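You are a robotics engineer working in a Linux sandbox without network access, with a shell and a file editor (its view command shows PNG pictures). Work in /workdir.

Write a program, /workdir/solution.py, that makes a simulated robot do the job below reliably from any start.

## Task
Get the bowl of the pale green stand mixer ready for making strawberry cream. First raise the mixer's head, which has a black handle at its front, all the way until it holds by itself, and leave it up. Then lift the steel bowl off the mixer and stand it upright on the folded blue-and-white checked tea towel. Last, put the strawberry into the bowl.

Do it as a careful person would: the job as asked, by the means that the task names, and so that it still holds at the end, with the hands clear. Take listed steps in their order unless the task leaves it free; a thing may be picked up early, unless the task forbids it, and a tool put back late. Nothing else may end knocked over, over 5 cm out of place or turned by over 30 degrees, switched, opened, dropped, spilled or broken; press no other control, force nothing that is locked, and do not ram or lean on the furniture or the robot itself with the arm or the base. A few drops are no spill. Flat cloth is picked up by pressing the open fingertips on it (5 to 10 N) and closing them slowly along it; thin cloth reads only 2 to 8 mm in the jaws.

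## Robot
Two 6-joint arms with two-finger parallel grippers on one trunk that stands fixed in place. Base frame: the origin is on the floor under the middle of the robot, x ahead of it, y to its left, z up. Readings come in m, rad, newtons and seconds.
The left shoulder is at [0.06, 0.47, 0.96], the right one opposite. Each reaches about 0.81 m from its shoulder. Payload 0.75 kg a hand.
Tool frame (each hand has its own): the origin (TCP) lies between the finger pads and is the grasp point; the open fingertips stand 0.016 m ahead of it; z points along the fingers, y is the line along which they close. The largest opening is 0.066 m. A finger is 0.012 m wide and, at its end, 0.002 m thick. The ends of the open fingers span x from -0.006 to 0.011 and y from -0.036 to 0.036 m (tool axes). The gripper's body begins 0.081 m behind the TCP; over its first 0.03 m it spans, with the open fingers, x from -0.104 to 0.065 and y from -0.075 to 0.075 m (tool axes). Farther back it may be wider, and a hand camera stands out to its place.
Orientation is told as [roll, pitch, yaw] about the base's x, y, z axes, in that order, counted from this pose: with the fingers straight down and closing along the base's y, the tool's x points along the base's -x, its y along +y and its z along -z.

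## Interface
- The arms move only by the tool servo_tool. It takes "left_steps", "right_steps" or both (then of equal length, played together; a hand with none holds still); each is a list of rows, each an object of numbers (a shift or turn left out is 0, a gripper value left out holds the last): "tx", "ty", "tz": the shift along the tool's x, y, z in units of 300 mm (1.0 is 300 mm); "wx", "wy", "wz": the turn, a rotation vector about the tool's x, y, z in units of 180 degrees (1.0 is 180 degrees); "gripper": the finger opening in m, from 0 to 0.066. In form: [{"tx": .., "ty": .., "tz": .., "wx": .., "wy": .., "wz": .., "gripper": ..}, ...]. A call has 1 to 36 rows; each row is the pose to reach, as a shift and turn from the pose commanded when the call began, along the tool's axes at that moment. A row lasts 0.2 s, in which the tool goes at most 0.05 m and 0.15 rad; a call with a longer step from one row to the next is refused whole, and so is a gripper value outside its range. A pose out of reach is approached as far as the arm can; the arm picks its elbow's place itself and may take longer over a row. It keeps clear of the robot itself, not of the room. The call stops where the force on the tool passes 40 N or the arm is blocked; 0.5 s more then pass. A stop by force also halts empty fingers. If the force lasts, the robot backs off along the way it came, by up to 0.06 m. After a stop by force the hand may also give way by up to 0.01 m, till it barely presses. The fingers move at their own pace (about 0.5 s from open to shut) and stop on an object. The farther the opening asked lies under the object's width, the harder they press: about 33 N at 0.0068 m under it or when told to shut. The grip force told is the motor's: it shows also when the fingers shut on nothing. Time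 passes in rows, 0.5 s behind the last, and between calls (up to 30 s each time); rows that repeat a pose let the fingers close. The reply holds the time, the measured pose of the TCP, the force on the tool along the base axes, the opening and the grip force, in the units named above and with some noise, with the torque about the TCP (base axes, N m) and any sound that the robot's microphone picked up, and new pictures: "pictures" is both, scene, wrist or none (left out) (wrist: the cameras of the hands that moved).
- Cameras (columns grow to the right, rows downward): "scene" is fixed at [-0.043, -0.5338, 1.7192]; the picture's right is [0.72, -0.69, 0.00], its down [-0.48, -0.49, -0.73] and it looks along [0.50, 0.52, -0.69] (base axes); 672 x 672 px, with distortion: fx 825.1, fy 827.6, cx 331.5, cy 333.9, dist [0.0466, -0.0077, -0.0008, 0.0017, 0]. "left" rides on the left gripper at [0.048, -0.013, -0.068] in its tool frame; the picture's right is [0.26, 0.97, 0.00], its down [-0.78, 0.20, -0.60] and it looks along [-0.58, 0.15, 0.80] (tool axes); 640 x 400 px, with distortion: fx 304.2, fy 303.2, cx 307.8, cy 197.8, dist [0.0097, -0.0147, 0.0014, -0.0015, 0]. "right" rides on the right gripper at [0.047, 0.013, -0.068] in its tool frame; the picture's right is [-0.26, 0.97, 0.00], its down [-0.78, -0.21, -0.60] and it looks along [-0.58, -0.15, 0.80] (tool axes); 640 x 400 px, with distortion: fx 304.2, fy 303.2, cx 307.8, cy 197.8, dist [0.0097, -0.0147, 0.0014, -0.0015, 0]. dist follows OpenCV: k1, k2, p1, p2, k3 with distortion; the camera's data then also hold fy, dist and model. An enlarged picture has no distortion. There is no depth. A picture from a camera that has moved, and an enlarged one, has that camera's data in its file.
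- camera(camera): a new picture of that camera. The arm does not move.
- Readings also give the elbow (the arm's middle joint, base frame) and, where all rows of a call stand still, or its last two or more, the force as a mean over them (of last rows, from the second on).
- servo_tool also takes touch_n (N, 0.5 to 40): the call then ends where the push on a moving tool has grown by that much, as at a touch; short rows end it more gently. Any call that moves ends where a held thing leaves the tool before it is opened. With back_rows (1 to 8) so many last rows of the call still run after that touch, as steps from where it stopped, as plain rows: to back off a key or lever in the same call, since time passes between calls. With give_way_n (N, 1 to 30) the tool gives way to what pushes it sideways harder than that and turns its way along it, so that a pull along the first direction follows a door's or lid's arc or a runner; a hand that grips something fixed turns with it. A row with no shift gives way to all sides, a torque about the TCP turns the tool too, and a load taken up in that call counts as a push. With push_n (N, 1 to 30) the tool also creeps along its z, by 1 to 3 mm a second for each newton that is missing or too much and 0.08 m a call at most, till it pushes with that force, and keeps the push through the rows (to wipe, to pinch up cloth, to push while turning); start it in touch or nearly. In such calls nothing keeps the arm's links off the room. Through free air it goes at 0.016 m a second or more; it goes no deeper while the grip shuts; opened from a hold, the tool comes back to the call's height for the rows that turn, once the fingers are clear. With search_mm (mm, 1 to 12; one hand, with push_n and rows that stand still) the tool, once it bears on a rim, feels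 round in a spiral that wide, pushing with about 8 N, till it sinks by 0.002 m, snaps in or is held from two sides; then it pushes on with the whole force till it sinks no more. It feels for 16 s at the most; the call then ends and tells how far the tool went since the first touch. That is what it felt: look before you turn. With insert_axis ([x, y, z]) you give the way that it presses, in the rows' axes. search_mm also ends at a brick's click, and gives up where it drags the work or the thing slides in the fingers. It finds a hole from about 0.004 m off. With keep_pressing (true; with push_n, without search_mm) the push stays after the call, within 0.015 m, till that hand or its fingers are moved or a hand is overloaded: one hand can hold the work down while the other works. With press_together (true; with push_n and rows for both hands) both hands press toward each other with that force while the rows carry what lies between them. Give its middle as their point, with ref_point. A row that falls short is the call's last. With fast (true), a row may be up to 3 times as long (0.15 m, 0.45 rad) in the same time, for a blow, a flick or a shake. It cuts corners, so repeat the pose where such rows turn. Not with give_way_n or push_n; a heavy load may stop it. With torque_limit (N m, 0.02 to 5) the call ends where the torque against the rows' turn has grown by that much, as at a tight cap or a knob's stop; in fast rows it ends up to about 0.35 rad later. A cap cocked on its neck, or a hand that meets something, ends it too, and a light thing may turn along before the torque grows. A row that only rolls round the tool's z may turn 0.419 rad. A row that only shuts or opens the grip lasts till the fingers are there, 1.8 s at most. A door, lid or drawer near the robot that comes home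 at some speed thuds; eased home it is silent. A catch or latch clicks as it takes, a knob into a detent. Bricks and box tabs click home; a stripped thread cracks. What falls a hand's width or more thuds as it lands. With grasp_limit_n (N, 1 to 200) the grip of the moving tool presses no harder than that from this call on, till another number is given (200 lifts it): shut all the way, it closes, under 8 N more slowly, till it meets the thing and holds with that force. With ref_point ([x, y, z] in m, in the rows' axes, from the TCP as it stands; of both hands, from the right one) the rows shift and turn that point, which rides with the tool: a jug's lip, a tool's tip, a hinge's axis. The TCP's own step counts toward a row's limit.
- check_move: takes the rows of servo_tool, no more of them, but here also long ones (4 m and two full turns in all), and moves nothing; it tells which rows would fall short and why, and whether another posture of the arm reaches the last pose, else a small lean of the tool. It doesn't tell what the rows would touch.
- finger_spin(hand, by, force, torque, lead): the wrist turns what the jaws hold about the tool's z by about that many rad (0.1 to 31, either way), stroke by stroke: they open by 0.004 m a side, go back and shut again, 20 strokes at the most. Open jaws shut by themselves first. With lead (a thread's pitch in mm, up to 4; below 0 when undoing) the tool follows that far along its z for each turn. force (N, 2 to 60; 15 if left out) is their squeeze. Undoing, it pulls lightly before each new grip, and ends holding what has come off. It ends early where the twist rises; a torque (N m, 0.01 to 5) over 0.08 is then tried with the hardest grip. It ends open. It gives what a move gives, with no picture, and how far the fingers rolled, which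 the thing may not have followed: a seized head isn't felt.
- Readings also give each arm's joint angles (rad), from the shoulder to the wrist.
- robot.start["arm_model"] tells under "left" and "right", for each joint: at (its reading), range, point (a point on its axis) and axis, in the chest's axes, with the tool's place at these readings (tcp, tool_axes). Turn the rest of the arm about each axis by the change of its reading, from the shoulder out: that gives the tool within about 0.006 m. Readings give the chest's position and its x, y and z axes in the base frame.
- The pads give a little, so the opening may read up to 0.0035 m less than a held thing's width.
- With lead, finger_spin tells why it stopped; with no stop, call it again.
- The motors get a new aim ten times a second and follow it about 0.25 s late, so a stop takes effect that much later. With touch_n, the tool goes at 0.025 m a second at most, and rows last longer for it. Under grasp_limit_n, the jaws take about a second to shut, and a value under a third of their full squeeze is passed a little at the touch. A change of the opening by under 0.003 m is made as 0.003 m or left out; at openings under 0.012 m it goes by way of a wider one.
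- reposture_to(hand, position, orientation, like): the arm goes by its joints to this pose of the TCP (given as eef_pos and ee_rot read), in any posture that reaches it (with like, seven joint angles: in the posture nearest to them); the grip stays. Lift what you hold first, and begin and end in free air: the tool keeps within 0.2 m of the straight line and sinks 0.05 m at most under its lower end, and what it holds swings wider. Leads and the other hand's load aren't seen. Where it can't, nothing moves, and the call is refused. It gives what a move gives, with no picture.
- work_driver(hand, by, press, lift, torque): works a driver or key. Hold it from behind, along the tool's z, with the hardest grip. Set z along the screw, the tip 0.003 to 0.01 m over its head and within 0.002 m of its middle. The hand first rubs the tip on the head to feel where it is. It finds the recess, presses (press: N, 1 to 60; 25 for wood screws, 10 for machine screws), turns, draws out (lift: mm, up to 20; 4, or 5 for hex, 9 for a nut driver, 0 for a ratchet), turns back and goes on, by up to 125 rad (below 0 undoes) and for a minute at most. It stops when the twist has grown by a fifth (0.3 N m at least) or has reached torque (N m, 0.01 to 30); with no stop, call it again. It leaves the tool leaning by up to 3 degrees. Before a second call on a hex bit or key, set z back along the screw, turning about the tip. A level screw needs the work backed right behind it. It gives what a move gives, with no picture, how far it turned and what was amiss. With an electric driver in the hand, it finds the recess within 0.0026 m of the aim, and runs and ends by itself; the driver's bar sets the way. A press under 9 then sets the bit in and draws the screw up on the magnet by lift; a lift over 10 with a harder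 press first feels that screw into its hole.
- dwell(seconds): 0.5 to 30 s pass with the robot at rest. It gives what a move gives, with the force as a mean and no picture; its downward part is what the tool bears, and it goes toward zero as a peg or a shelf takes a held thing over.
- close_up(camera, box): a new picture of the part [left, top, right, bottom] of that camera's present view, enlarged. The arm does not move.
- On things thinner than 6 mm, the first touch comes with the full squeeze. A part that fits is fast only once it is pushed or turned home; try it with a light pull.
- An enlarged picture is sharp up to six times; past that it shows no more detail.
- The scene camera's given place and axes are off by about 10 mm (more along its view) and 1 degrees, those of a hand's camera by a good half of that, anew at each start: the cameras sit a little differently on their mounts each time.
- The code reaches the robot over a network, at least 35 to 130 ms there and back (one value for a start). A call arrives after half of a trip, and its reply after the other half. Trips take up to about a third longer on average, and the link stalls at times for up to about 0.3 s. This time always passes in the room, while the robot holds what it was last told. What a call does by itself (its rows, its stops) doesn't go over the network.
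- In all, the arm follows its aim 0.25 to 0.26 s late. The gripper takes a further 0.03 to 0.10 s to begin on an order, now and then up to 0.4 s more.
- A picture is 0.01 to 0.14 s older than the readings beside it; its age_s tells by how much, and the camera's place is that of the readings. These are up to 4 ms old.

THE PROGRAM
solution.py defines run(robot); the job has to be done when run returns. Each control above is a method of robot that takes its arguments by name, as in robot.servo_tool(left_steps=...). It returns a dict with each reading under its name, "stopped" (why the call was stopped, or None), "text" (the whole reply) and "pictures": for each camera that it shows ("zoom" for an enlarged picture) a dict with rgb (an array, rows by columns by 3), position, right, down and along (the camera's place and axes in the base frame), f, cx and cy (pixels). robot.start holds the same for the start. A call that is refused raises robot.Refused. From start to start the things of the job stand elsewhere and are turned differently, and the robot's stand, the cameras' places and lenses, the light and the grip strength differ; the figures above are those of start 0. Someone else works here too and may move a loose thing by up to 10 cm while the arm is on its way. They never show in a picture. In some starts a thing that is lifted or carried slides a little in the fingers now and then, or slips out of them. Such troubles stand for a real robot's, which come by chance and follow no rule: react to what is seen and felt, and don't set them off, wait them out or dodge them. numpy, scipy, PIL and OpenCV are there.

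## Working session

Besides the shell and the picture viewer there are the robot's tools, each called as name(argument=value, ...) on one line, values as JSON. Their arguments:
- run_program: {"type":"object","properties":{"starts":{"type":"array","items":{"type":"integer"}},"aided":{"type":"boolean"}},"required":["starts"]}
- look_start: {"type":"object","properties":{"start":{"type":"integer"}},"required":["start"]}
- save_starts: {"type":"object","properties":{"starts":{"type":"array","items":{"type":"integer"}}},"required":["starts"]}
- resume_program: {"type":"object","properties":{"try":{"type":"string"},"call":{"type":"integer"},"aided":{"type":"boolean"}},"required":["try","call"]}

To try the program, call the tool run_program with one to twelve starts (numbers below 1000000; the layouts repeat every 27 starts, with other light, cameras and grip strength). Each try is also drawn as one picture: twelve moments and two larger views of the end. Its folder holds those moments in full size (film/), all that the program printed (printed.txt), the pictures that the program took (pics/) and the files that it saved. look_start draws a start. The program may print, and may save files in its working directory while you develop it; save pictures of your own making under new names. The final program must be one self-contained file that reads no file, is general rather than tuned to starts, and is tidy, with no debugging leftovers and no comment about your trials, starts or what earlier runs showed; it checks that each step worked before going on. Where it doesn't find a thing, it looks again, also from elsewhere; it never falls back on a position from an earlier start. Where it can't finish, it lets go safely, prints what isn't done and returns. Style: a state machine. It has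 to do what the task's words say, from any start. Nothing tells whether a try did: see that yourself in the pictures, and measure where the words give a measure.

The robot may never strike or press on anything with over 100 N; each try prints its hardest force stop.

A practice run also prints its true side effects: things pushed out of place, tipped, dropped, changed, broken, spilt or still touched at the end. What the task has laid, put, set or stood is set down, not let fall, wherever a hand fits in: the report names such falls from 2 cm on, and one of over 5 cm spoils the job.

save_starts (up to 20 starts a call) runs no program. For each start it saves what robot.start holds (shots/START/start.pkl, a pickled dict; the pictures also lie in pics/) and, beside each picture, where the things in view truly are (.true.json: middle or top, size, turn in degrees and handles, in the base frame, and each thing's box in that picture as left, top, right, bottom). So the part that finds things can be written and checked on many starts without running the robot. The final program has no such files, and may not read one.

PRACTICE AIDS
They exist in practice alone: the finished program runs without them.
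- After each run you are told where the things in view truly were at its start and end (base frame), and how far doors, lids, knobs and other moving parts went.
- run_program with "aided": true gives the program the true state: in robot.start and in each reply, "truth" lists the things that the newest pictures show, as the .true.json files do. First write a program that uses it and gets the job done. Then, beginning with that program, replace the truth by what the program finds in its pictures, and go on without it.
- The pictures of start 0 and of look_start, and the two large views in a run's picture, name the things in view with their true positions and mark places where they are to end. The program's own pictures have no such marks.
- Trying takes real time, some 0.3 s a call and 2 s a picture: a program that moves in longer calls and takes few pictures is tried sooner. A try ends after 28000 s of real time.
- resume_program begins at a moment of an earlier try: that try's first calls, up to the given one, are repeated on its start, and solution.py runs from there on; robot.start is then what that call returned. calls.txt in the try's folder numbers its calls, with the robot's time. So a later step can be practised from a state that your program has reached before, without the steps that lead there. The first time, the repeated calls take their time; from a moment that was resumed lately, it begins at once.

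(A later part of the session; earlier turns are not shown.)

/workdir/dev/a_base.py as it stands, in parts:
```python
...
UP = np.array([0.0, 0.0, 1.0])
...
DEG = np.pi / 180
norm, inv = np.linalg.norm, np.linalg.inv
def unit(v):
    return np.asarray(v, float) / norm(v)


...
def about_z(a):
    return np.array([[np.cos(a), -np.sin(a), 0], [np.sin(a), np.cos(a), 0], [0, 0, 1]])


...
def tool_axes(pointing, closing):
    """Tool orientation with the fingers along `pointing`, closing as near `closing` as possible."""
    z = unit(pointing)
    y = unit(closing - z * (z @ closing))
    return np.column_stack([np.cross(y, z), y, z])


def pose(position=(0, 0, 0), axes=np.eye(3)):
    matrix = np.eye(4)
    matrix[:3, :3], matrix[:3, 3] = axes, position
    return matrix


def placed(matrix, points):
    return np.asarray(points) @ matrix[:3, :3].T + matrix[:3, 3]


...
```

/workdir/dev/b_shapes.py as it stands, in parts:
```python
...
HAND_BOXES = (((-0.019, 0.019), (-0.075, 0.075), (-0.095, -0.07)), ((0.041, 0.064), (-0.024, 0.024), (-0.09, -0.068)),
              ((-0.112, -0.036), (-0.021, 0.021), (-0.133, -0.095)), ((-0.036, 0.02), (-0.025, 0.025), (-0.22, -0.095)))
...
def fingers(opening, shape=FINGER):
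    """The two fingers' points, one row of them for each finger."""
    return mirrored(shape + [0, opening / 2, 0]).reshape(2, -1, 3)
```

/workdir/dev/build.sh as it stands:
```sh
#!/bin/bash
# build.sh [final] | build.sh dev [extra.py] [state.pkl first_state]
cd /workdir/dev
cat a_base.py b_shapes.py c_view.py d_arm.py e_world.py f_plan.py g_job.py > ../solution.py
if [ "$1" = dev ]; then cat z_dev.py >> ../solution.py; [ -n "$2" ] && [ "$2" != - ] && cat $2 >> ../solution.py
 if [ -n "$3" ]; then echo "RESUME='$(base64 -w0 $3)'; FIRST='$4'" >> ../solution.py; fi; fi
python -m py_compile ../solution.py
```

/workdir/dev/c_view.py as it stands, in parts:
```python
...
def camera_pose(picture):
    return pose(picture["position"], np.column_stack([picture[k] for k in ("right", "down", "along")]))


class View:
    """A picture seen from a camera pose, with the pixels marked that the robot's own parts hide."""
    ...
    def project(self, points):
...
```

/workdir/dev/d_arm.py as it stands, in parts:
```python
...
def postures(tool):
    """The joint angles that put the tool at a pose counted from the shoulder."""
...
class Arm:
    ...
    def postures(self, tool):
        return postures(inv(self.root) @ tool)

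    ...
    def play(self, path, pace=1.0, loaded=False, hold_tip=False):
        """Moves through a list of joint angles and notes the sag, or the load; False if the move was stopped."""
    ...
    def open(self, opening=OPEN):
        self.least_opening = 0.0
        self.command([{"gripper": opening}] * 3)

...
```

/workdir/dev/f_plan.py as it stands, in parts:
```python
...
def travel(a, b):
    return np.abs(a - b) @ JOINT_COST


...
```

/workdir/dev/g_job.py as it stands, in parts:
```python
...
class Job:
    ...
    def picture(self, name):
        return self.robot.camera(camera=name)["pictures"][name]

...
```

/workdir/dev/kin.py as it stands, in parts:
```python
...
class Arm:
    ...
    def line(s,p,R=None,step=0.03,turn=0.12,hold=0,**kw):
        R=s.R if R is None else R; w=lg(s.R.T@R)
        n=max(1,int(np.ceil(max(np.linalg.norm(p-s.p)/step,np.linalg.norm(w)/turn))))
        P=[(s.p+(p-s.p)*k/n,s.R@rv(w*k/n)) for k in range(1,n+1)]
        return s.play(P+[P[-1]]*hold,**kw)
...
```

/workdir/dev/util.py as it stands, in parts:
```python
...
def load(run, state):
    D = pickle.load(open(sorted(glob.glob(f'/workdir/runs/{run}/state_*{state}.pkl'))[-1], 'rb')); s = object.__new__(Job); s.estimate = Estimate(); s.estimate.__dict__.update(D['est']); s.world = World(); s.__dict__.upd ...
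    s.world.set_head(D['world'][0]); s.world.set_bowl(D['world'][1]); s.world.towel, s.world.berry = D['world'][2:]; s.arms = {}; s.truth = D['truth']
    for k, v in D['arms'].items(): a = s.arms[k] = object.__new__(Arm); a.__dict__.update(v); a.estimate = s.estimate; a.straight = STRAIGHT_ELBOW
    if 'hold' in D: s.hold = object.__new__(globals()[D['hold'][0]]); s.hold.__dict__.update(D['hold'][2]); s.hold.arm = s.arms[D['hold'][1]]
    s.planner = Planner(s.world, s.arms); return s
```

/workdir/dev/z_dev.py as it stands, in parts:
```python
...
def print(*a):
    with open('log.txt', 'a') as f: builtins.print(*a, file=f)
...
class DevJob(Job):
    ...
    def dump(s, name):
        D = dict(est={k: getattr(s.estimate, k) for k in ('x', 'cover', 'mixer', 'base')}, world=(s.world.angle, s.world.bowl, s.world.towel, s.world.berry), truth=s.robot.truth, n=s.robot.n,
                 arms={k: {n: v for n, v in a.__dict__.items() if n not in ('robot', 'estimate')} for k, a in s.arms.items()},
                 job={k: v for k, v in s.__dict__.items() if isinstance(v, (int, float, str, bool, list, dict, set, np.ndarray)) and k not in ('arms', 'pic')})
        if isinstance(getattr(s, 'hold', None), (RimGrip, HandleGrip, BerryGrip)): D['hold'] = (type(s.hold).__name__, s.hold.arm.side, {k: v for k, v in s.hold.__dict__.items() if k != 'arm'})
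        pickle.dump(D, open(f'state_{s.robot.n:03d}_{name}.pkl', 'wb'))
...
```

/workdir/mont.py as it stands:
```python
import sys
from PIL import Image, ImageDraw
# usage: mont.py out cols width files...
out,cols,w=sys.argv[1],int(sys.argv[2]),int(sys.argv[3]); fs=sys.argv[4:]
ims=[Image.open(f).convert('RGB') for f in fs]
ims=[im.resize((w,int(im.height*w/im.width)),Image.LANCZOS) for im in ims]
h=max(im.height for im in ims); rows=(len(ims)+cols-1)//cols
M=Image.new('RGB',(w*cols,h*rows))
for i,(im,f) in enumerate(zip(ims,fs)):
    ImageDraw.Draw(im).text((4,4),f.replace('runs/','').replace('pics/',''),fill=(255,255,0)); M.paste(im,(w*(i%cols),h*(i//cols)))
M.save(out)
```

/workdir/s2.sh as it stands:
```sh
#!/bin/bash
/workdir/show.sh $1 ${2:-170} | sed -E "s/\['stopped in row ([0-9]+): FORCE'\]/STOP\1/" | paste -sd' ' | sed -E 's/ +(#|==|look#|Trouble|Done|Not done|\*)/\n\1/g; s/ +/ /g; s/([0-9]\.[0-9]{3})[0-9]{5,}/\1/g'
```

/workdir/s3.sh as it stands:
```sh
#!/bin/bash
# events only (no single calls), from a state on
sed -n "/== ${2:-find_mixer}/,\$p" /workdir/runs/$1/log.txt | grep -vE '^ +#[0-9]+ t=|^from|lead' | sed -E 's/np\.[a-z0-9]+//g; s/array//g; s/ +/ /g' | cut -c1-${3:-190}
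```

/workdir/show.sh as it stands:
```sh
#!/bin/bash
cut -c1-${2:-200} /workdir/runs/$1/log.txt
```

```bash
cd /workdir && ./s3.sh 027_start0 raise_head;  echo; ./s3.sh 027_start7 check_head
```

```text
== raise_head call 10 cpu 4 head -0.0 bowl [ 205 0 -116] tilt 0 yaw 0 foot 0.79 towel [ 85 -221 -224] strawberry [ 446 -189 -214]
* let go head 50.0 bowl [ 205 0 -116] tilt 0 yaw 0 foot 0.79 towel [ 85 -221 -224] strawberry [ 446 -189 -214]
== check_head call 42 cpu 4 head 50.0 bowl [ 205 0 -116] tilt 0 yaw 0 foot 0.79 towel [ 85 -221 -224] strawberry [ 446 -189 -214]
 look#43 scene True rim:35/36 foot:17/26 shift [-0.3 -0.4 -1. ] [-0.1 -0. -0. ] |z| 0.4 mixer err [ 3. 14. -3. 15.]
* find_head 49.8
== check_bowl call 43 cpu 5 head 50.0 bowl [ 205 0 -116] tilt 0 yaw 0 foot 0.79 towel [ 85 -221 -224] strawberry [ 446 -189 -214]
 look#44 scene True head:87/101 handle:36/40 foot:17/27 shift [ 0. 2.3 -0.1] [-0.1 -0. -0. ] |z| 0.6 mixer err [ 2. 14. -2. 15.]
* find_towel (([ 88, -218]), 0)
 look#45 scene True head:88/102 handle:37/40 foot:17/27 shift [0. 1.1 0.2] [-0. -0. 0.] |z| 0.3 mixer err [ 2. 15. -2. 14.]
* fit_bowl mid [ 205 2 -117] foot [ 205 3 -192] tilt 0.2
* find_towel (([ 88, -218]), 0)
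== grasp_bowl call 45 cpu 6 head 50.0 bowl [ 205 0 -116] tilt 0 yaw 0 foot 0.79 towel [ 85 -221 -224] strawberry [ 446 -189 -214]
* rim_grip right 15 -50 1 0 [ 117 -218 -66] 45
 look#47 right True rim:44/50 foot:16/21 shift [-0.4 1.1 -0.3] [ 0. -0.3 0.1] |z| 0.7 mixer err [ 1. 14. -3. 14.]
== carry_bowl call 51 cpu 8 head 50.0 bowl [ 208 -11 -115] tilt 2 yaw 7 foot 0.787 towel [ 85 -221 -224] strawberry [ 446 -189 -214]
* moved head 50.0 bowl [215 -11 -98] tilt 7 yaw 9 foot 0.794 towel [ 85 -221 -224] strawberry [ 446 -189 -214] nominal [204. 1. -15.] load [ 2. -19. -4. -11. -4. 34.]
* moved head 50.0 bowl [ 134 -219 -98] tilt 8 yaw 54 foot 0.791 towel [ 85 -221 -224] strawberry [ 446 -189 -214] nominal [ 118. -219. -14.] load [ -3. -22. -11. 5. -7. 24.]
== aim_bowl call 59 cpu 8 head 50.0 bowl [ 134 -219 -98] tilt 8 yaw 54 foot 0.791 towel [ 85 -221 -224] strawberry [ 446 -189 -214]
 look#60 scene True head:128/162 handle:36/40 foot:11/25 shift [0.1 0.5 1.5] [-0. -0.1 -0. ] |z| 0.5 mixer err [ 1. 14. -3. 14.]
* fit_bowl mid [ 134 -218 -100] foot [ 134 -210 -175] tilt 6.7
* find_towel None
* moved head 50.0 bowl [ 126 -218 -115] tilt 1 yaw 43 foot 0.789 towel [ 85 -221 -224] strawberry [ 446 -189 -214] nominal [ 126. -217. -41.] load [ -1. -29. 4. -0. -13. 31.]
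== stand_bowl call 61 cpu 8 head 50.0 bowl [ 126 -218 -115] tilt 1 yaw 43 foot 0.789 towel [ 85 -221 -224] strawberry [ 446 -189 -214]
* let go head 50.0 bowl [ 126 -218 -140] tilt 1 yaw 43 foot 0.765 towel [ 85 -221 -224] strawberry [ 446 -189 -214]
== check_bowl call 70 cpu 8 head 50.0 bowl [ 128 -218 -140] tilt 0 yaw 43 foot 0.767 towel [ 85 -221 -224] strawberry [ 446 -189 -214]
 look#71 scene True head:133/162 handle:38/40 foot:20/37 shift [0. 0.2 0.9] [-0. -0.1 -0. ] |z| 0.4 mixer err [ 1. 14. -3. 14.]
* fit_bowl mid [ 132 -216 -141] foot [ 132 -216 -216] tilt 0.3
* find_towel None
== grasp_bowl call 71 cpu 9 head 50.0 bowl [ 128 -218 -140] tilt 0 yaw 43 foot 0.767 towel [ 85 -221 -224] strawberry [ 446 -189 -214]
* rim_grip left 195 0 1 0 [ 88 -218 -66] 44
 look#74 left True head:28/33 handle:0/0 rim:90/90 foot:12/24 shift [ 0.4 -7.7 -2.5] [ 0.6 1.9 -2.2] |z| 1.3 mixer err [ 4. 10. -3. 11.]
* rim_grip left 195 0 1 0 [ 88 -218 -66] 44
 look#76 left True rim:27/29 foot:0/1 shift [-1.1 -2.1 -3.1] [-0.5 -0.6 -0.3] |z| 1.1 mixer err [ 4. 10. -3. 9.]
== carry_bowl call 80 cpu 10 head 50.0 bowl [ 125 -214 -138] tilt 3 yaw 47 foot 0.763 towel [ 85 -221 -224] strawberry [ 446 -189 -214]
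* moved head 50.0 bowl [ 123 -211 -79] tilt 2 yaw 47 foot 0.823 towel [ 85 -221 -224] strawberry [ 446 -189 -214] nominal [ 131. -215. -11.] load [ 0. -19. -1. -17. -10. 5.]
* moved head 50.0 bowl [ 83 -214 -79] tilt 3 yaw 46 foot 0.821 towel [ 85 -221 -224] strawberry [ 446 -189 -214] nominal [ 89. -218. -11.] load [ 2. -14. -5. -16. -2. 5.]
== aim_bowl call 82 cpu 10 head 50.0 bowl [ 83 -214 -79] tilt 3 yaw 46 foot 0.821 towel [ 85 -221 -224] strawberry [ 446 -189 -214]
 look#83 scene True head:132/162 handle:36/40 foot:24/43 shift [-0.1 0.2 0.4] [-0. -0. -0.] |z| 0.2 mixer err [ 4. 10. -3. 9.]
* fit_bowl mid [ 85 -213 -81] foot [ 88 -209 -156] tilt 3.4
* find_towel (([ 88, -218]), 0)
* moved head 50.0 bowl [ 83 -218 -113] tilt 0 yaw 47 foot 0.793 towel [ 85 -221 -224] strawberry [ 446 -189 -214] nominal [ 87. -218. -40.] load [ -1. -16. -1. -7. -5. 3.]
== stand_bowl call 84 cpu 11 head 50.0 bowl [ 83 -218 -113] tilt 0 yaw 47 foot 0.793 towel [ 85 -221 -224] strawberry [ 446 -189 -214]
* let go head 50.0 bowl [ 82 -221 -138] tilt 4 yaw 46 foot 0.762 towel [ 84 -220 -224] strawberry [ 446 -189 -214]
== check_bowl call 90 cpu 11 head 49.9 bowl [ 85 -217 -140] tilt 0 yaw 46 foot 0.767 towel [ 84 -220 -224] strawberry [ 446 -189 -214]
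 look#91 scene True head:133/162 handle:36/40 foot:20/43 shift [-0. 0. 0.4] [-0. -0. -0.] |z| 0.2 mixer err [ 4. 10. -3. 9.]
* fit_bowl mid [ 89 -216 -141] foot [ 89 -216 -216] tilt 0.3
* find_towel None
== check_berry call 91 cpu 11 head 49.9 bowl [ 85 -217 -140] tilt 0 yaw 46 foot 0.767 towel [ 84 -220 -224] strawberry [ 446 -189 -214]
 look#92 scene True head:136/162 handle:36/40 rim:82/90 foot:21/41 shift [ 0. -0.1 0.3] [-0. -0. -0.] |z| 0.2 mixer err [ 4. 10. -3. 9.]
* find_berry [ 455 -187 -215]
== grasp_berry call 92 cpu 11 head 49.9 bowl [ 85 -217 -140] tilt 0 yaw 46 foot 0.767 towel [ 84 -220 -224] strawberry [ 446 -189 -214]
* berry_grip left tilt 40 goal [ 67 -216 -177] 30 [-1.2 0.6 1.7 0.5 0.2 -0.6] [-0.6 0.5 1.2 0.3 1. -0.7]
 look#95 left False head:0/0 handle:0/0 rim:0/0 foot:18/33 shift [0. 0. 0.] [0. 0. 0.] |z| 0.4 mixer err [ 4. 10. -3. 9.]
 look#97 left False head:0/0 handle:0/0 rim:0/0 foot:9/20 shift [0. 0. 0.] [0. 0. 0.] |z| 0.3 mixer err [ 4. 10. -3. 9.]
 look#99 left True head:1/1 handle:0/0 rim:33/37 foot:9/27 shift [-0.3 -0.3 -0.1] [-0.1 0.4 -0.1] |z| 0.6 mixer err [ 4. 11. -4. 9.]
* find_berry [ 459 -188 -215]
* berry_grip left tilt 40 goal [ 67 -216 -177] 30 [-1.2 0.6 1.7 0.5 0.3 -0.6] [-0.6 0.5 1.2 0.3 1. -0.7]
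 look#101 left False head:0/0 handle:0/0 rim:0/0 foot:3/12 shift [0. 0. 0.] [0. 0. 0.] |z| 0.1 mixer err [ 4. 11. -4. 9.]
* find_berry [ 426 -135 -215]
Trouble: the strawberry is not where it was.
== recover call 101 cpu 16 head 49.9 bowl [ 85 -217 -140] tilt 0 yaw 46 foot 0.767 towel [ 84 -220 -224] strawberry [ 415 -139 -214]
== check_berry call 101 cpu 16 head 49.9 bowl [ 85 -217 -140] tilt 0 yaw 46 foot 0.767 towel [ 84 -220 -224] strawberry [ 415 -139 -214]
 look#102 scene True head:139/162 handle:37/40 rim:80/90 foot:20/41 shift [-0. 0.3 0.3] [-0. -0. 0.] |z| 0.2 mixer err [ 5. 11. -4. 9.]
* find_berry [ 423 -138 -215]
== grasp_berry call 102 cpu 16 head 49.9 bowl [ 85 -217 -140] tilt 0 yaw 46 foot 0.767 towel [ 84 -220 -224] strawberry [ 412 -136 -214]
* berry_grip left tilt 40 goal [ 66 -205 -177] 30 [-1.1 0.7 1.5 0.2 0.3 -0.2] [-0.5 0.5 1.3 -0. 0.8 0.1]
 look#104 left False head:0/0 handle:0/0 rim:0/0 foot:21/30 shift [0. 0. 0.] [0. 0. 0.] |z| 0.4 mixer err [ 5. 11. -4. 9.]
 look#106 left False head:0/0 handle:0/0 rim:0/0 foot:4/20 shift [0. 0. 0.] [0. 0. 0.] |z| 0.5 mixer err [ 5. 11. -4. 9.]
 look#110 left False head:0/0 handle:0/0 rim:0/0 foot:8/9 shift [0. 0. 0.] [0. 0. 0.] |z| 0.7 mixer err [ 5. 11. -4. 9.]
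Trouble: the left hand's camera does not make out the mixer.
== recover call 110 cpu 18 head 49.9 bowl [ 85 -217 -140] tilt 0 yaw 46 foot 0.767 towel [ 84 -220 -224] strawberry [ 409 -131 -214]
== check_berry call 110 cpu 18 head 49.9 bowl [ 85 -217 -140] tilt 0 yaw 46 foot 0.767 towel [ 84 -220 -224] strawberry [ 409 -131 -214]
 look#111 scene True head:139/162 handle:36/40 rim:33/33 foot:21/34 shift [ 0. -0.3 0.2] [-0. -0. -0.] |z| 0.2 mixer err [ 5. 11. -4. 10.]
* find_berry [ 418 -129 -215]
== grasp_berry call 111 cpu 18 head 49.9 bowl [ 85 -217 -140] tilt 0 yaw 46 foot 0.767 towel [ 84 -220 -224] strawberry [ 409 -131 -214]
* berry_grip left tilt 40 goal [ 66 -205 -177] 30 [-1.1 0.7 1.5 0.1 0.3 -0.2] [-0.5 0.5 1.3 -0. 0.8 0.1]
 look#113 left True head:0/0 handle:0/0 rim:7/7 foot:17/34 shift [-3.7 -0.1 -3.4] [-0.6 0.3 0.2] |z| 0.9 mixer err [ 4. 11. -4. 10.]
* find_berry [ 417 -131 -215]
* berry_grip left tilt 40 goal [ 66 -205 -177] 30 [-1.1 0.7 1.5 0.1 0.3 -0.2] [-0.5 0.5 1.3 -0. 0.8 0.1]
 look#116 left False head:0/0 handle:0/0 rim:0/0 foot:4/15 shift [0. 0. 0.] [0. 0. 0.] |z| 0.2 mixer err [ 4. 11. -4. 10.]
* find_berry [ 414 -132 -215]
* find_berry [ 415 -132 -215]
== carry_berry call 121 cpu 23 head 49.9 bowl [ 85 -217 -140] tilt 0 yaw 46 foot 0.767 towel [ 84 -220 -224] strawberry [ 411 -131 -214]
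 look#125 left True rim:26/34 shift [-0.8 1. 0.6] [ 0.2 0.1 -0. ] |z| 0.5 mixer err [ 4. 11. -4. 10.]
== release_berry call 127 cpu 23 head 49.9 bowl [ 80 -221 -138] tilt 4 yaw 43 foot 0.76 towel [ 84 -220 -224] strawberry [ 60 -203 -175]
* let go head 49.9 bowl [ 80 -221 -138] tilt 4 yaw 43 foot 0.76 towel [ 84 -220 -224] strawberry [ 60 -203 -175]
* find_berry None
== check_berry call 131 cpu 23 head 49.9 bowl [ 78 -224 -140] tilt 0 yaw 43 foot 0.767 towel [ 84 -220 -224] strawberry [ 54 -215 -191]
 look#132 scene True head:143/162 handle:37/40 rim:29/73 foot:22/41 shift [-0. 1. 0.1] [ 0. -0. 0.1] |z| 0.3 mixer err [ 4. 11. -4. 9.]
* find_berry None
 look#134 scene True head:150/162 handle:36/40 rim:36/90 foot:18/41 shift [-0. 1.5 0.2] [ 0. -0. 0.1] |z| 0.5 mixer err [ 4. 11. -4. 8.]
* find_berry None
 look#136 left True head:0/0 handle:0/0 rim:37/60 foot:3/10 shift [3. 1.6 3.3] [ 0.8 -0.1 -0.8] |z| 1.7 mixer err [ 3. 13. -4. 7.]
* find_berry None
 look#138 left True head:50/54 handle:0/0 rim:22/66 foot:7/14 shift [-0.3 0.6 0.7] [ 0. -0. 0.5] |z| 0.7 mixer err [ 3. 13. -4. 5.]
* find_berry [ 62 -224 -188]
== finish call 138 cpu 24 head 49.9 bowl [ 78 -224 -140] tilt 0 yaw 43 foot 0.767 towel [ 84 -220 -224] strawberry [ 54 -215 -191]
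== report call 139 cpu 24 head 49.9 bowl [ 78 -224 -140] tilt 0 yaw 43 foot 0.767 towel [ 84 -220 -224] strawberry [ 54 -215 -191]
Done.

== check_head call 31 cpu 4 head 28.3 bowl [ 205 1 -116] tilt 0 yaw 0 foot 0.79 towel [ 85 -220 -224] strawberry [ 427 -233 -214]
 look#32 scene True rim:79/90 foot:25/36 shift [-1.1 0.3 -1.2] [-0.1 0. -0. ] |z| 0.4 mixer err [ 8. -3. 5. -8.]
* find_head 28.2
== grasp_handle call 32 cpu 5 head 28.3 bowl [ 205 1 -116] tilt 0 yaw 0 foot 0.79 towel [ 85 -220 -224] strawberry [ 427 -233 -214]
 look#34 left True head:57/82 handle:17/40 rim:49/52 foot:4/7 shift [-1.7 -0.1 -0.2] [0. 0.1 0.1] |z| 0.8 mixer err [ 7. -3. 5. -7.]
 look#36 left True head:110/155 handle:23/40 rim:49/58 foot:1/4 shift [ 0.5 2.1 -0.4] [-0.2 0.1 -0.1] |z| 1.4 mixer err [ 5. -3. 3. -6.]
 look#38 left True head:57/94 handle:24/40 rim:26/28 foot:0/2 shift [ 0.4 -0.2 0.5] [-0. -0. -0.1] |z| 0.4 mixer err [ 5. -3. 3. -6.]
== raise_head call 42 cpu 5 head 28.3 bowl [ 205 1 -116] tilt 0 yaw 0 foot 0.79 towel [ 85 -220 -224] strawberry [ 427 -233 -214]
* let go head 50.0 bowl [ 205 1 -116] tilt 0 yaw 0 foot 0.79 towel [ 85 -220 -224] strawberry [ 427 -233 -214]
== check_head call 60 cpu 5 head 50.0 bowl [ 205 1 -116] tilt 0 yaw 0 foot 0.79 towel [ 85 -220 -224] strawberry [ 427 -233 -214]
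 look#61 scene True rim:83/90 foot:26/36 shift [-0.8 0. -1.1] [-0. 0. -0.] |z| 0.4 mixer err [ 5. -4. 3. -6.]
* find_head 49.9
== check_bowl call 61 cpu 6 head 50.0 bowl [ 205 1 -116] tilt 0 yaw 0 foot 0.79 towel [ 85 -220 -224] strawberry [ 427 -233 -214]
 look#62 scene True head:129/153 handle:38/40 foot:25/36 shift [ 0.3 1.4 -0.3] [-0. 0. 0.1] |z| 0.2 mixer err [ 5. -4. 3. -7.]
* find_towel (([ 87, -219]), 0)
 look#63 scene True head:130/153 handle:38/40 foot:25/36 shift [ 0.1 0.7 -0.1] [ 0. -0. 0.] |z| 0.1 mixer err [ 5. -4. 3. -7.]
* fit_bowl mid [ 205 1 -117] foot [ 204 1 -192] tilt 0.4
* find_towel (([ 87, -219]), 0)
== grasp_bowl call 63 cpu 7 head 50.0 bowl [ 205 1 -116] tilt 0 yaw 0 foot 0.79 towel [ 85 -220 -224] strawberry [ 427 -233 -214]
* rim_grip left 270 -40 1 30 [ 87 -219 -66] 0
 look#65 left True rim:42/47 foot:10/14 shift [-0.6 2.3 0.3] [0.2 0.1 0. ] |z| 0.6 mixer err [ 4. -5. 3. -7.]
== carry_bowl call 70 cpu 8 head 50.0 bowl [ 202 0 -115] tilt 1 yaw 2 foot 0.788 towel [ 85 -220 -224] strawberry [ 427 -233 -214]
* moved head 50.0 bowl [ 203 -6 -104] tilt 6 yaw 3 foot 0.788 towel [ 85 -220 -224] strawberry [ 427 -233 -214] nominal [207. 1. -18.] load [ 0. -22. -12. 6. 7. 8.]
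* moved head 50.0 bowl [ 83 -228 -98] tilt 6 yaw 4 foot 0.794 towel [ 85 -220 -224] strawberry [ 427 -233 -214] nominal [ 87. -221. -10.] load [ 5. -17. -7. 4. 2. 24.]
== aim_bowl call 75 cpu 8 head 50.0 bowl [ 83 -228 -98] tilt 6 yaw 4 foot 0.794 towel [ 85 -220 -224] strawberry [ 427 -233 -214]
 look#76 scene True head:132/158 handle:37/40 foot:24/45 shift [-0.1 0.6 0. ] [-0. -0. 0.] |z| 0.2 mixer err [ 4. -5. 3. -8.]
* fit_bowl mid [ 91 -227 -93] foot [ 96 -232 -167] tilt 5.4
* find_towel (([ 87, -219]), 0)
* moved head 50.0 bowl [ 79 -219 -117] tilt 1 yaw 4 foot 0.786 towel [ 85 -220 -224] strawberry [ 427 -233 -214] nominal [ 87. -219. -39.] load [ 1. -13. -6. 5. 6. 25.]
== stand_bowl call 77 cpu 8 head 50.0 bowl [ 79 -219 -117] tilt 1 yaw 4 foot 0.786 towel [ 85 -220 -224] strawberry [ 427 -233 -214]
* let go head 50.0 bowl [ 82 -218 -140] tilt 1 yaw 4 foot 0.765 towel [ 85 -220 -224] strawberry [ 427 -233 -214]
== check_bowl call 83 cpu 8 head 50.0 bowl [ 83 -217 -140] tilt 0 yaw 5 foot 0.767 towel [ 85 -220 -224] strawberry [ 427 -233 -214]
 look#84 scene True head:135/158 handle:37/40 foot:19/42 shift [-0.3 0. 0.1] [-0. -0. -0.] |z| 0.2 mixer err [ 4. -5. 3. -7.]
* fit_bowl mid [ 84 -217 -141] foot [ 84 -217 -216] tilt 0.4
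* find_towel None
== check_berry call 84 cpu 9 head 50.0 bowl [ 83 -217 -140] tilt 0 yaw 5 foot 0.767 towel [ 85 -220 -224] strawberry [ 427 -233 -214]
 look#85 scene True head:135/158 handle:38/40 rim:86/90 foot:18/41 shift [0.1 0.1 0.2] [-0. -0. -0.] |z| 0.2 mixer err [ 4. -5. 3. -7.]
* find_berry [ 432 -233 -215]
== grasp_berry call 85 cpu 9 head 50.0 bowl [ 83 -217 -140] tilt 0 yaw 5 foot 0.767 towel [ 85 -220 -224] strawberry [ 427 -233 -214]
* berry_grip left tilt 40 goal [ 92 -216 -177] 20 [-0.8 0.6 1.7 2.3 -0.4 -2. ] [-0.3 0.1 1.8 2.8 -1.1 -1.8]
 look#87 left True head:0/0 handle:0/0 rim:4/4 foot:18/29 shift [-0.5 0.1 0.6] [ 0. 0.1 -0. ] |z| 0.3 mixer err [ 4. -5. 2. -7.]
* find_berry [ 427 -235 -215]
* berry_grip left tilt 40 goal [ 68 -193 -177] 30 [-1.1 0.5 1.7 0.7 0.3 -0.9] [-0.6 0.1 1.8 0.6 1.1 -1.5]
 look#89 left False head:0/0 handle:0/0 rim:0/0 foot:0/15 shift [0. 0. 0.] [0. 0. 0.] |z| 0.0 mixer err [ 4. -5. 2. -7.]
* find_berry [ 424 -235 -215]
* find_berry [ 423 -237 -215]
== carry_berry call 93 cpu 13 head 50.0 bowl [ 83 -217 -140] tilt 0 yaw 5 foot 0.767 towel [ 85 -220 -224] strawberry [ 427 -232 -214]
 look#96 left False rim:21/33 shift [0. 0. 0.] [0. 0. 0.] |z| 0.7 mixer err [ 4. -5. 2. -7.]
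 look#97 left False head:9/20 handle:0/0 rim:23/33 foot:0/6 shift [0. 0. 0.] [0. 0. 0.] |z| 0.8 mixer err [ 4. -5. 2. -7.]
== release_berry call 99 cpu 13 head 50.0 bowl [ 83 -217 -140] tilt 0 yaw 5 foot 0.767 towel [ 85 -220 -224] strawberry [ 69 -193 -180]
* let go head 50.0 bowl [ 83 -217 -140] tilt 0 yaw 5 foot 0.767 towel [ 85 -220 -224] strawberry [ 69 -193 -180]
* find_berry None
== check_berry call 103 cpu 13 head 50.0 bowl [ 83 -217 -140] tilt 0 yaw 5 foot 0.767 towel [ 85 -220 -224] strawberry [ 71 -198 -191]
 look#104 scene True head:133/158 handle:36/40 rim:64/66 foot:20/41 shift [0.2 0. 0.2] [-0. -0. -0.] |z| 0.2 mixer err [ 4. -5. 2. -7.]
* find_berry None
 look#106 scene True head:134/158 handle:36/40 rim:85/90 foot:21/41 shift [0.1 0. 0.2] [-0. -0. -0.] |z| 0.2 mixer err [ 4. -5. 2. -7.]
* find_berry None
 look#108 left True head:17/21 handle:0/0 rim:63/65 foot:9/13 shift [ 3.1 -0.6 -0.8] [-0.3 -0.4 0.5] |z| 1.1 mixer err [ 3. -3. 2. -8.]
* find_berry [ 32 -215 -188]
== finish call 108 cpu 14 head 50.0 bowl [ 83 -217 -140] tilt 0 yaw 5 foot 0.767 towel [ 85 -220 -224] strawberry [ 71 -198 -191]
== report call 109 cpu 14 head 50.0 bowl [ 83 -217 -140] tilt 0 yaw 5 foot 0.767 towel [ 85 -220 -224] strawberry [ 71 -198 -191]
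Done.
```

```bash
cd /workdir && ./s2.sh 027_start0 | sed -n '/== carry_berry/,/== check_berry/p' | cut -c1-150; ls runs/027_start0/pics | tail -16 | grep png | tr '\n' ' '; ls runs/027_start0/film; python mont.py /tmp/a.png 3 520 runs/027_start0/fit_125.jpg $(ls runs/027_start0/pics/*left.png | tail -3) $(ls runs/027_start7/pics/*left.png | tail -2)
```

```text
== carry_berry call 121 cpu 23 head 49.9 bowl [ 85 -217 -140] tilt 0 yaw 46 foot 0.767 towel [ 84 -220 -224] strawberry [ 411 -131 -214]
#122 t=337 l rows=20 F=[5.3, -12.6, -6.7] w=0.0312 g=4.6 p [ 419 -133 -143] q [-1.09 0.89 1.07 0.04 0.49 -0.07]
#123 t=345 l rows=36 F=[6.3, -6.9, -5.0] w=0.0312 g=4.9 p [ 212 -119 19] q [-0.78 0.59 1.14 0.04 0.6 -0.02]
#124 t=347 l rows=9 F=[19.5, -12.2, -1.7] w=0.0312 g=4.6 p [ 66 -205 -17] q [-0.52 0.5 1.28 -0.02 0.83 0.05]
look#125 left True rim:26/34 shift [-0.8 1. 0.6] [ 0.2 0.1 -0. ] |z| 0.5 mixer err [ 4. 11. -4. 10.]
#126 t=348 l rows=1 F=[-1.9, 1.2, -9.0] w=0.0312 g=4.4 p [ 66 -205 -14] q [-0.52 0.5 1.27 -0.03 0.85 0.05]
#127 t=352 l rows=16 F=[1.3, -1.7, 5.8] w=0.0312 g=4.8 p [ 65 -205 -175] q [-0.52 0.72 1.45 -0.05 0.44 0.09]
== release_berry call 127 cpu 23 head 49.9 bowl [ 80 -221 -138] tilt 4 yaw 43 foot 0.76 towel [ 84 -220 -224] strawberry [ 60 -203 -175]
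* let go head 49.9 bowl [ 80 -221 -138] tilt 4 yaw 43 foot 0.76 towel [ 84 -220 -224] strawberry [ 60 -203 -175]
#128 t=353 l rows=3 F=[0.3, -1.1, 5.9] w=0.0463 g=0.0 p [ 66 -204 -176] q [-0.52 0.73 1.45 -0.05 0.44 0.08]
#129 t=357 l rows=18 F=[-0.1, 0.2, -8.9] w=0.0463 g=0.0 p [ 64 -203 -18] q [-0.52 0.51 1.26 -0.02 0.85 0.05]
#130 t=359 l rows=3 F=[6.0, -4.7, -6.3] w=0.066 g=0.0 p [ 64 -204 -16] q [-0.52 0.51 1.26 -0.03 0.85 0.05]
* find_berry None
== check_berry call 131 cpu 23 head 49.9 bowl [ 78 -224 -140] tilt 0 yaw 43 foot 0.767 towel [ 84 -220 -224] strawberry [ 54 -215 -191]
143_left.png 145_left.png 153_left.png 160_left.png 161_scene.png 163_scene.png 165_left.png 167_left.png 00_0s.png
01_23s.png
02_52s.png
03_74s.png
04_107s.png
05_120s.png
06_151s.png
07_200s.png
08_238s.png
09_271s.png
10_337s.png
11_371s.png
```

View /tmp/a.png

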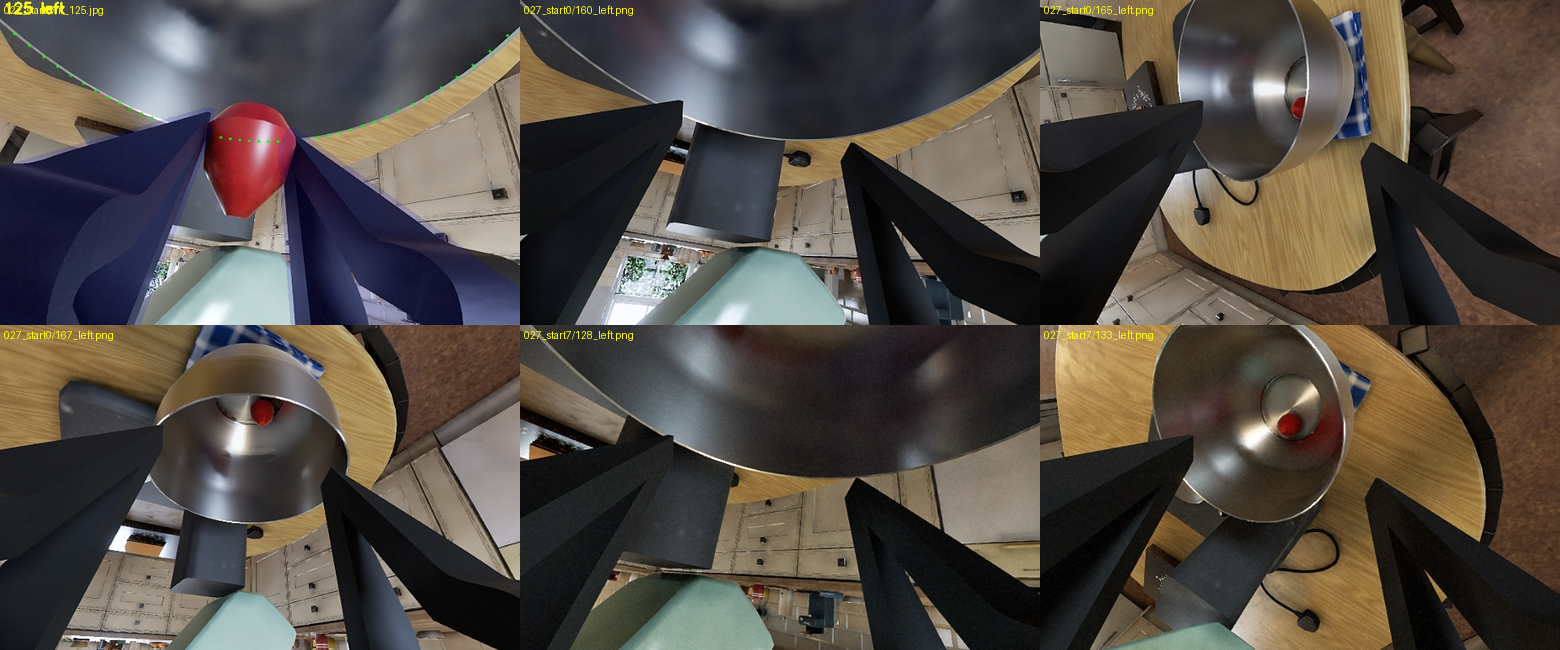

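```bash
cd /workdir/dev && cat > x7.py <<'E'
def find_mixer(self):
    arm = self.arms['right']; cam = camera_pose(self.robot.start['pictures']['scene'])
    for k, axis in enumerate((1, 0)):
        best = []
        for d, u, v, roll, s in itertools.product((0.5, 0.6, 0.7), (-0.2, 0, 0.2), (-0.25, -0.1, 0.1), range(0, 360, 20), (1, -1)):
            ray = unit(cam[:3, :3] @ [u, v, 1]); base = tool_axes(ray, UP) @ about_z(roll*DEG); z = base[:, 0]
            axes = tool_axes(z, s*ray) if axis == 1 else tool_axes(z, np.cross(z, s*ray))
            tool = pose(cam[:3, 3] + d*ray + 0.09*z, axes)
            if tool[2, 3] < 1.2 or tool[0, 3] > 0.45: continue
            for q in arm.postures(tool):
                if q[2] > 1.1: best.append((travel(q, arm.joints) + 5*d, q))
        q = min(best, key=lambda o: o[0])[1]; arm.play([q]); p = self.picture('scene')
        pickle.dump((p, arm.tool, arm.opening), open(f'hand{k}.pkl', 'wb'))
    arm.play([arm.rest])
DevJob.find_mixer = find_mixer
E
./build.sh dev x7.py; cd ..; ./s2.sh 027_start3 | sed -n '/#40/,/Trouble/p' | cut -c1-150 | head; ./s2.sh 027_start11 | sed -n '/== grasp_bowl call 46/,/== stand_bowl/p' | cut -c1-140;  ./s2.sh 027_start7 | sed -n '/== raise_head call 1/,/== check_head/p' | cut -c1-140 | head -30
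```

```text
look#40 scene True head:109/114 handle:38/40 foot:12/21 shift [-0.1 2.1 0. ] [-0. -0. 0.] |z| 0.3 mixer err [-6. 7. -5. 13.]
* fit_bowl mid [ 207 1 -117] foot [ 207 1 -192] tilt 0.0
* find_towel (array([ 89, -219]), 0)
== grasp_bowl call 40 cpu 6 head 48.7 bowl [ 205 0 -116] tilt 0 yaw 0 foot 0.79 towel [ 86 -220 -224] strawberry [ 354 -120 -214]
* rim_grip right 15 -50 1 0 [ 89 -219 -66] 30
#41 t=66 r rows=22 F=[0.2, -1.1, -7.7] w=0.0655 g=0.1 ["right hand out of reach, approached as far as the arm can: row 7 (row 7: the arm can't take th
Trouble: the right arm refused a move: row 1 steps farther than a row can; nothing moved.
== grasp_bowl call 46 cpu 5 head 48.8 bowl [ 205 0 -116] tilt 0 yaw 0 foot 0.79 towel [ 86 -220 -224] strawberry [ 382 -148 -214]
* rim_grip right 285 50 -1 0 [ 112 -215 -66] 30
#47 t=130 r rows=23 F=[1.6, 1.5, 3.5] w=0.0657 g=0.0 p [308 -77 17] q [ 0.53 0.32 1.6 -2.47 -0.44 -0.99]
look#48 right True rim:20/23 foot:13/17 shift [-1.6 0.9 2.2] [ 0.2 0.4 -0.2] |z| 0.6 mixer err [11. -1. 1. -9.]
#49 t=131 r rows=4 F=[-13.5, -10.5, 1.4] w=0.0657 g=0.0 p [272 -84 -19] q [ 0.57 0.47 1.48 -2.52 -0.41 -0.92]
#50 t=132 r rows=3 F=[-7.6, -6.2, 2.7] w=0.0356 g=0.1 p [271 -83 -18] q [ 0.57 0.47 1.47 -2.52 -0.4 -0.92]
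#51 t=134 r rows=5 F=[-15.4, -13.1, 2.4] w=0.0356 g=0.2 p [221 -96 -62] q [ 0.61 0.68 1.26 -2.59 -0.38 -0.83]
#52 t=135 r rows=3 F=[-11.0, -7.5, 3.1] w=0.0059 g=24.0 p [220 -97 -64] q [ 0.62 0.69 1.26 -2.59 -0.38 -0.82]
== carry_bowl call 52 cpu 7 head 48.8 bowl [ 216 -4 -115] tilt 2 yaw -6 foot 0.789 towel [ 86 -220 -224] strawberry [ 382 -148 -214]
#53 t=137 r rows=6 F=[8.8, 7.6, -19.6] w=0.0079 g=24.0 p [219 -93 -42] q [ 0.61 0.67 1.2 -2.68 -0.46 -0.72]
#54 t=139 r rows=5 F=[19.9, 12.6, -4.7] w=0.0079 g=23.9 p [221 -95 -46] q [ 0.61 0.67 1.22 -2.67 -0.45 -0.75]
#55 t=141 r rows=5 F=[-1.9, -1.2, -1.8] w=0.0079 g=24.7 STOP5 p [222 -98 -44] q [ 0.61 0.67 1.21 -2.68 -0.47 -0.73]
#56 t=143 r rows=10 F=[-3.7, -2.8, -0.7] w=0.0076 g=23.9 STOP9 p [ 223 -101 -43] q [ 0.62 0.66 1.21 -2.69 -0.49 -0.7 ]
* moved head 48.9 bowl [ 224 -18 -114] tilt 9 yaw -8 foot 0.771 towel [ 86 -220 -224] strawberry [ 382 -148 -214] nominal [206. -5. -25.] lo
#57 t=145 r rows=21 F=[-4.4, -2.9, -1.4] w=0.0073 g=23.8 STOP6 p [ 225 -107 -45] q [ 0.62 0.66 1.22 -2.68 -0.5 -0.72]
#58 t=147 r rows=21 F=[-1.4, -0.5, 0.0] w=0.0073 g=23.5 STOP8 p [ 227 -116 -45] q [ 0.63 0.66 1.21 -2.68 -0.52 -0.73]
#59 t=149 r rows=21 F=[-2.9, -1.4, -1.1] w=0.0073 g=24.0 STOP8 p [ 227 -122 -44] q [ 0.64 0.65 1.21 -2.68 -0.53 -0.73]
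#60 t=151 r rows=21 F=[-2.3, -0.8, 0.1] w=0.0076 g=24.2 STOP7 p [ 228 -127 -43] q [ 0.65 0.65 1.21 -2.68 -0.54 -0.73]
#61 t=153 r rows=20 F=[-4.3, -3.2, -0.7] w=0.0076 g=24.2 STOP7 p [ 228 -131 -41] q [ 0.65 0.65 1.21 -2.67 -0.54 -0.74]
#62 t=155 r rows=20 F=[-1.2, -1.5, 0.1] w=0.0076 g=24.2 STOP7 p [ 228 -133 -41] q [ 0.65 0.65 1.21 -2.66 -0.55 -0.74]
#63 t=157 r rows=20 F=[0.5, -0.7, -1.3] w=0.0079 g=24.4 STOP8 p [ 227 -138 -38] q [ 0.66 0.65 1.2 -2.65 -0.55 -0.77]
#64 t=159 r rows=20 F=[-4.5, -3.7, -1.1] w=0.0076 g=24.1 STOP8 p [ 228 -143 -37] q [ 0.66 0.64 1.2 -2.65 -0.56 -0.76]
Trouble: the right arm was stopped.
== recover call 64 cpu 7 head 49.0 bowl [ 216 -62 -114] tilt 11 yaw -1 foot 0.771 towel [ 86 -220 -224] strawberry [ 382 -148 -214]
== stand_bowl call 64 cpu 7 head 49.0 bowl [ 216 -62 -114] tilt 11 yaw -1 foot 0.771 towel [ 86 -220 -224] strawberry [ 382 -148 -214]
== raise_head call 10 cpu 4 head 0.1 bowl [ 205 0 -116] tilt 0 yaw 0 foot 0.79 towel [ 85 -220 -224] strawberry [ 427 -233 -214]
#11 t=19 l rows=5 F=[-7.5, 2.3, -8.9] w=0.0112 g=30.0 p [298 -29 56] q [-0.82 0.7 1.19 1.8 0.84 -0.39] from 0.0
#12 t=22 l rows=13 F=[16.8, -18.9, -13.1] w=0.0108 g=29.9 p [298 -29 54] q [-0.82 0.73 1.21 1.92 0.89 -0.55] from 0.0
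#13 t=24 l rows=5 F=[2.5, -5.4, -15.2] w=0.0112 g=29.9 p [298 -29 56] q [-0.82 0.71 1.19 1.8 0.84 -0.4 ] from 0.1
#14 t=27 l rows=14 F=[20.3, -27.6, -19.3] w=0.0108 g=30.1 p [297 -28 60] q [-0.82 0.73 1.19 1.92 0.91 -0.55] from 0.1
#15 t=29 l rows=5 F=[13.0, -24.6, -22.5] w=0.011 g=29.9 p [299 -28 56] q [-0.82 0.72 1.18 1.81 0.85 -0.41] from 1.2
#16 t=32 l rows=15 F=[-3.8, -6.8, -22.2] w=0.0112 g=29.8 p [293 -27 83] q [-0.82 0.72 1.16 1.91 0.92 -0.56] from 1.2
#17 t=34 l rows=6 F=[15.6, -29.1, -17.3] w=0.0112 g=29.6 p [293 -25 85] q [-0.81 0.68 1.15 1.76 0.83 -0.41] from 5.6
#18 t=38 l rows=15 F=[-6.2, -4.5, -22.3] w=0.0112 g=30.4 p [285 -23 111] q [-0.81 0.68 1.14 1.86 0.89 -0.56] from 5.6
#19 t=40 l rows=6 F=[13.6, -26.9, -13.6] w=0.011 g=29.6 p [286 -21 113] q [-0.8 0.64 1.13 1.71 0.8 -0.43] from 11.0
#20 t=43 l rows=15 F=[-0.7, -9.8, -17.9] w=0.0112 g=29.3 p [276 -20 134] q [-0.79 0.64 1.12 1.8 0.87 -0.58] from 11.0
#21 t=45 l rows=6 F=[12.5, -25.6, -12.1] w=0.011 g=30.2 p [276 -18 137] q [-0.78 0.6 1.11 1.66 0.77 -0.45] from 15.8
#22 t=48 l rows=15 F=[12.9, -26.8, -12.7] w=0.0112 g=30.2 p [266 -17 159] q [-0.77 0.6 1.1 1.77 0.83 -0.61] from 15.8
#23 t=50 l rows=6 F=[15.1, -27.9, -11.0] w=0.011 g=30.1 p [265 -14 162] q [-0.76 0.57 1.08 1.6 0.74 -0.45] from 20.6
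#24 t=54 l rows=15 F=[12.0, -24.4, -11.1] w=0.0112 g=30.1 p [254 -12 182] q [-0.75 0.58 1.06 1.71 0.8 -0.61] from 20.6
Trouble: the left hand lost its hold.
== recover call 25 cpu 4 head 28.3 bowl [ 205 1 -116] tilt 0 yaw 0 foot 0.79 towel [ 85 -220 -224] strawberry [ 427 -233 -214]
* let go head 28.3 bowl [ 205 1 -116] tilt 0 yaw 0 foot 0.79 towel [ 85 -220 -224] strawberry [ 427 -233 -214]
#26 t=59 l rows=3 F=[1.8, 0.5, -6.3] w=0.0 g=23.6 p [256 -11 214] q [-0.74 0.56 0.99 1.61 0.74 -0.51]
#27 t=60 l rows=3 F=[1.6, -0.8, -4.9] w=0.024 g=0.1 p [256 -11 216] q [-0.74 0.55 0.99 1.61 0.74 -0.51]
#28 t=68 l rows=36 F=[16.4, -15.4, 3.6] w=0.024 g=0.0 p [254 -84 248] q [-0.84 0.33 1.23 1.62 0.84 -0.5 ]
#29 t=69 l rows=2 F=[14.8, -14.8, 3.8] w=0.024 g=0.0 p [ 254 -105 259] q [-0.88 0.28 1.26 1.6 0.88 -0.48]
#30 t=70 l rows=2 F=[-0.1, -0.9, 5.0] w=0.024 g=0.0 p [ 258 -100 236] q [-0.88 0.3 1.29 1.59 0.87 -0.47]
#31 t=72 l rows=3 F=[2.4, -1.5, 0.9] w=0.066 g=0.0 p [257 -99 235] q [-0.87 0.3 1.29 1.58 0.86 -0.47]
== check_head call 31 cpu 4 head 28.3 bowl [ 205 1 -116] tilt 0 yaw 0 foot 0.79 towel [ 85 -220 -224] strawberry [ 427 -233 -214]
```

run_program(starts=[0], aided=true)

```text
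start 0: the program ran to its end; ended at 12 s after 5 calls; force stops 0; side effects: mixer head was not taken as far as it goes; picture: runs/028_start0/film.png
truly, at the start (base frame, m): stand mixer head middle [0.672, -0.02, 1.036], turned to -0.0 degrees (shut 0.0, open 50.0); mixer bowl middle [0.628, -0.091, 0.866], turned -45.0 degrees; folded tea towel middle [0.544, 0.163, 0.758], turned -45.0 degrees; hulled strawberry middle [0.311, -0.115, 0.768], turned -101.0 degrees
truly, at the end (base frame, m): stand mixer head middle [0.672, -0.02, 1.036], turned to -0.0 degrees (shut 0.0, open 50.0); mixer bowl middle [0.628, -0.091, 0.866], turned -45.0 degrees; folded tea towel middle [0.544, 0.163, 0.758], turned -45.0 degrees; hulled strawberry middle [0.311, -0.115, 0.768], turned -101.0 degrees
truly, parts that move: stand mixer head turns from 0 (shut) to 50 (open) degrees: -0 at the start, -0 to -0 on the way, -0 at the end
```

```bash
cd /workdir/dev && cat > t9.py <<'E'
from util import *
ims = []
for k in (0, 1):
    p, tool, opening = pickle.load(open(f'/workdir/runs/028_start0/hand{k}.pkl', 'rb')); v = View(p, camera_pose(p))
    a, z = np.meshgrid(np.arange(-0.14, 0.11, 0.00036), np.arange(-0.26, 0.04, 0.00036))
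    pts = np.stack([a, 0*a, z] if k == 0 else [0*a, a, z], -1).reshape(-1, 3); u = v.project(placed(tool, pts)).astype(np.float32).reshape(*a.shape, 2)
    im = cv2.remap((255*(p['rgb'][..., ::-1]/255.)**.55).astype(np.uint8), u[..., 0], u[..., 1], cv2.INTER_CUBIC)
    px = lambda a, z: (int((a+0.14)/0.00036), int((z+0.26)/0.00036))
    for t in np.arange(-0.14, 0.11, 0.02): cv2.line(im, px(t, -.26), px(t, .04), (90, 90, 0), 1); cv2.putText(im, f'{t*1e3:.0f}', px(t, .035), 0, .4, (0, 255, 255))
    for t in np.arange(-0.26, 0.04, 0.02): cv2.line(im, px(-.14, t), px(.11, t), (90, 90, 0), 1); cv2.putText(im, f'{t*1e3:.0f}', px(-.14, t), 0, .4, (0, 255, 255))
    for b in HAND_BOXES: cv2.rectangle(im, px(b[k][0], b[2][0]), px(b[k][1], b[2][1]), (0, 0, 255), 1)
    for f in fingers(opening).reshape(-1, 3): cv2.circle(im, px(f[k], f[2]), 2, (0, 255, 0), -1)
    ims.append(im); print(placed(inv(tool), v.eye))
cv2.imwrite('/tmp/a.png', np.hstack(ims))
E
python t9.py; grep -o '"right hand out of reach.*' ../runs/027_start3/log.txt | head -2; grep -n "^41\b" ../runs/027_start3/calls.txt | cut -c1-300
```

```text
[ 0.003649    0.49913649 -0.09607737]
[ 0.50232672 -0.00125103 -0.0846773 ]
"right hand out of reach, approached as far as the arm can: row 7 (row 7: the arm can't take that pose from this posture; short by 0.008 m and 0.017 ra"] p [ 267 -233  292] q [ 1.    0.03  1.53 -0.18 -0.03 -1.69]
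41:41 66.3 s servo_tool
```

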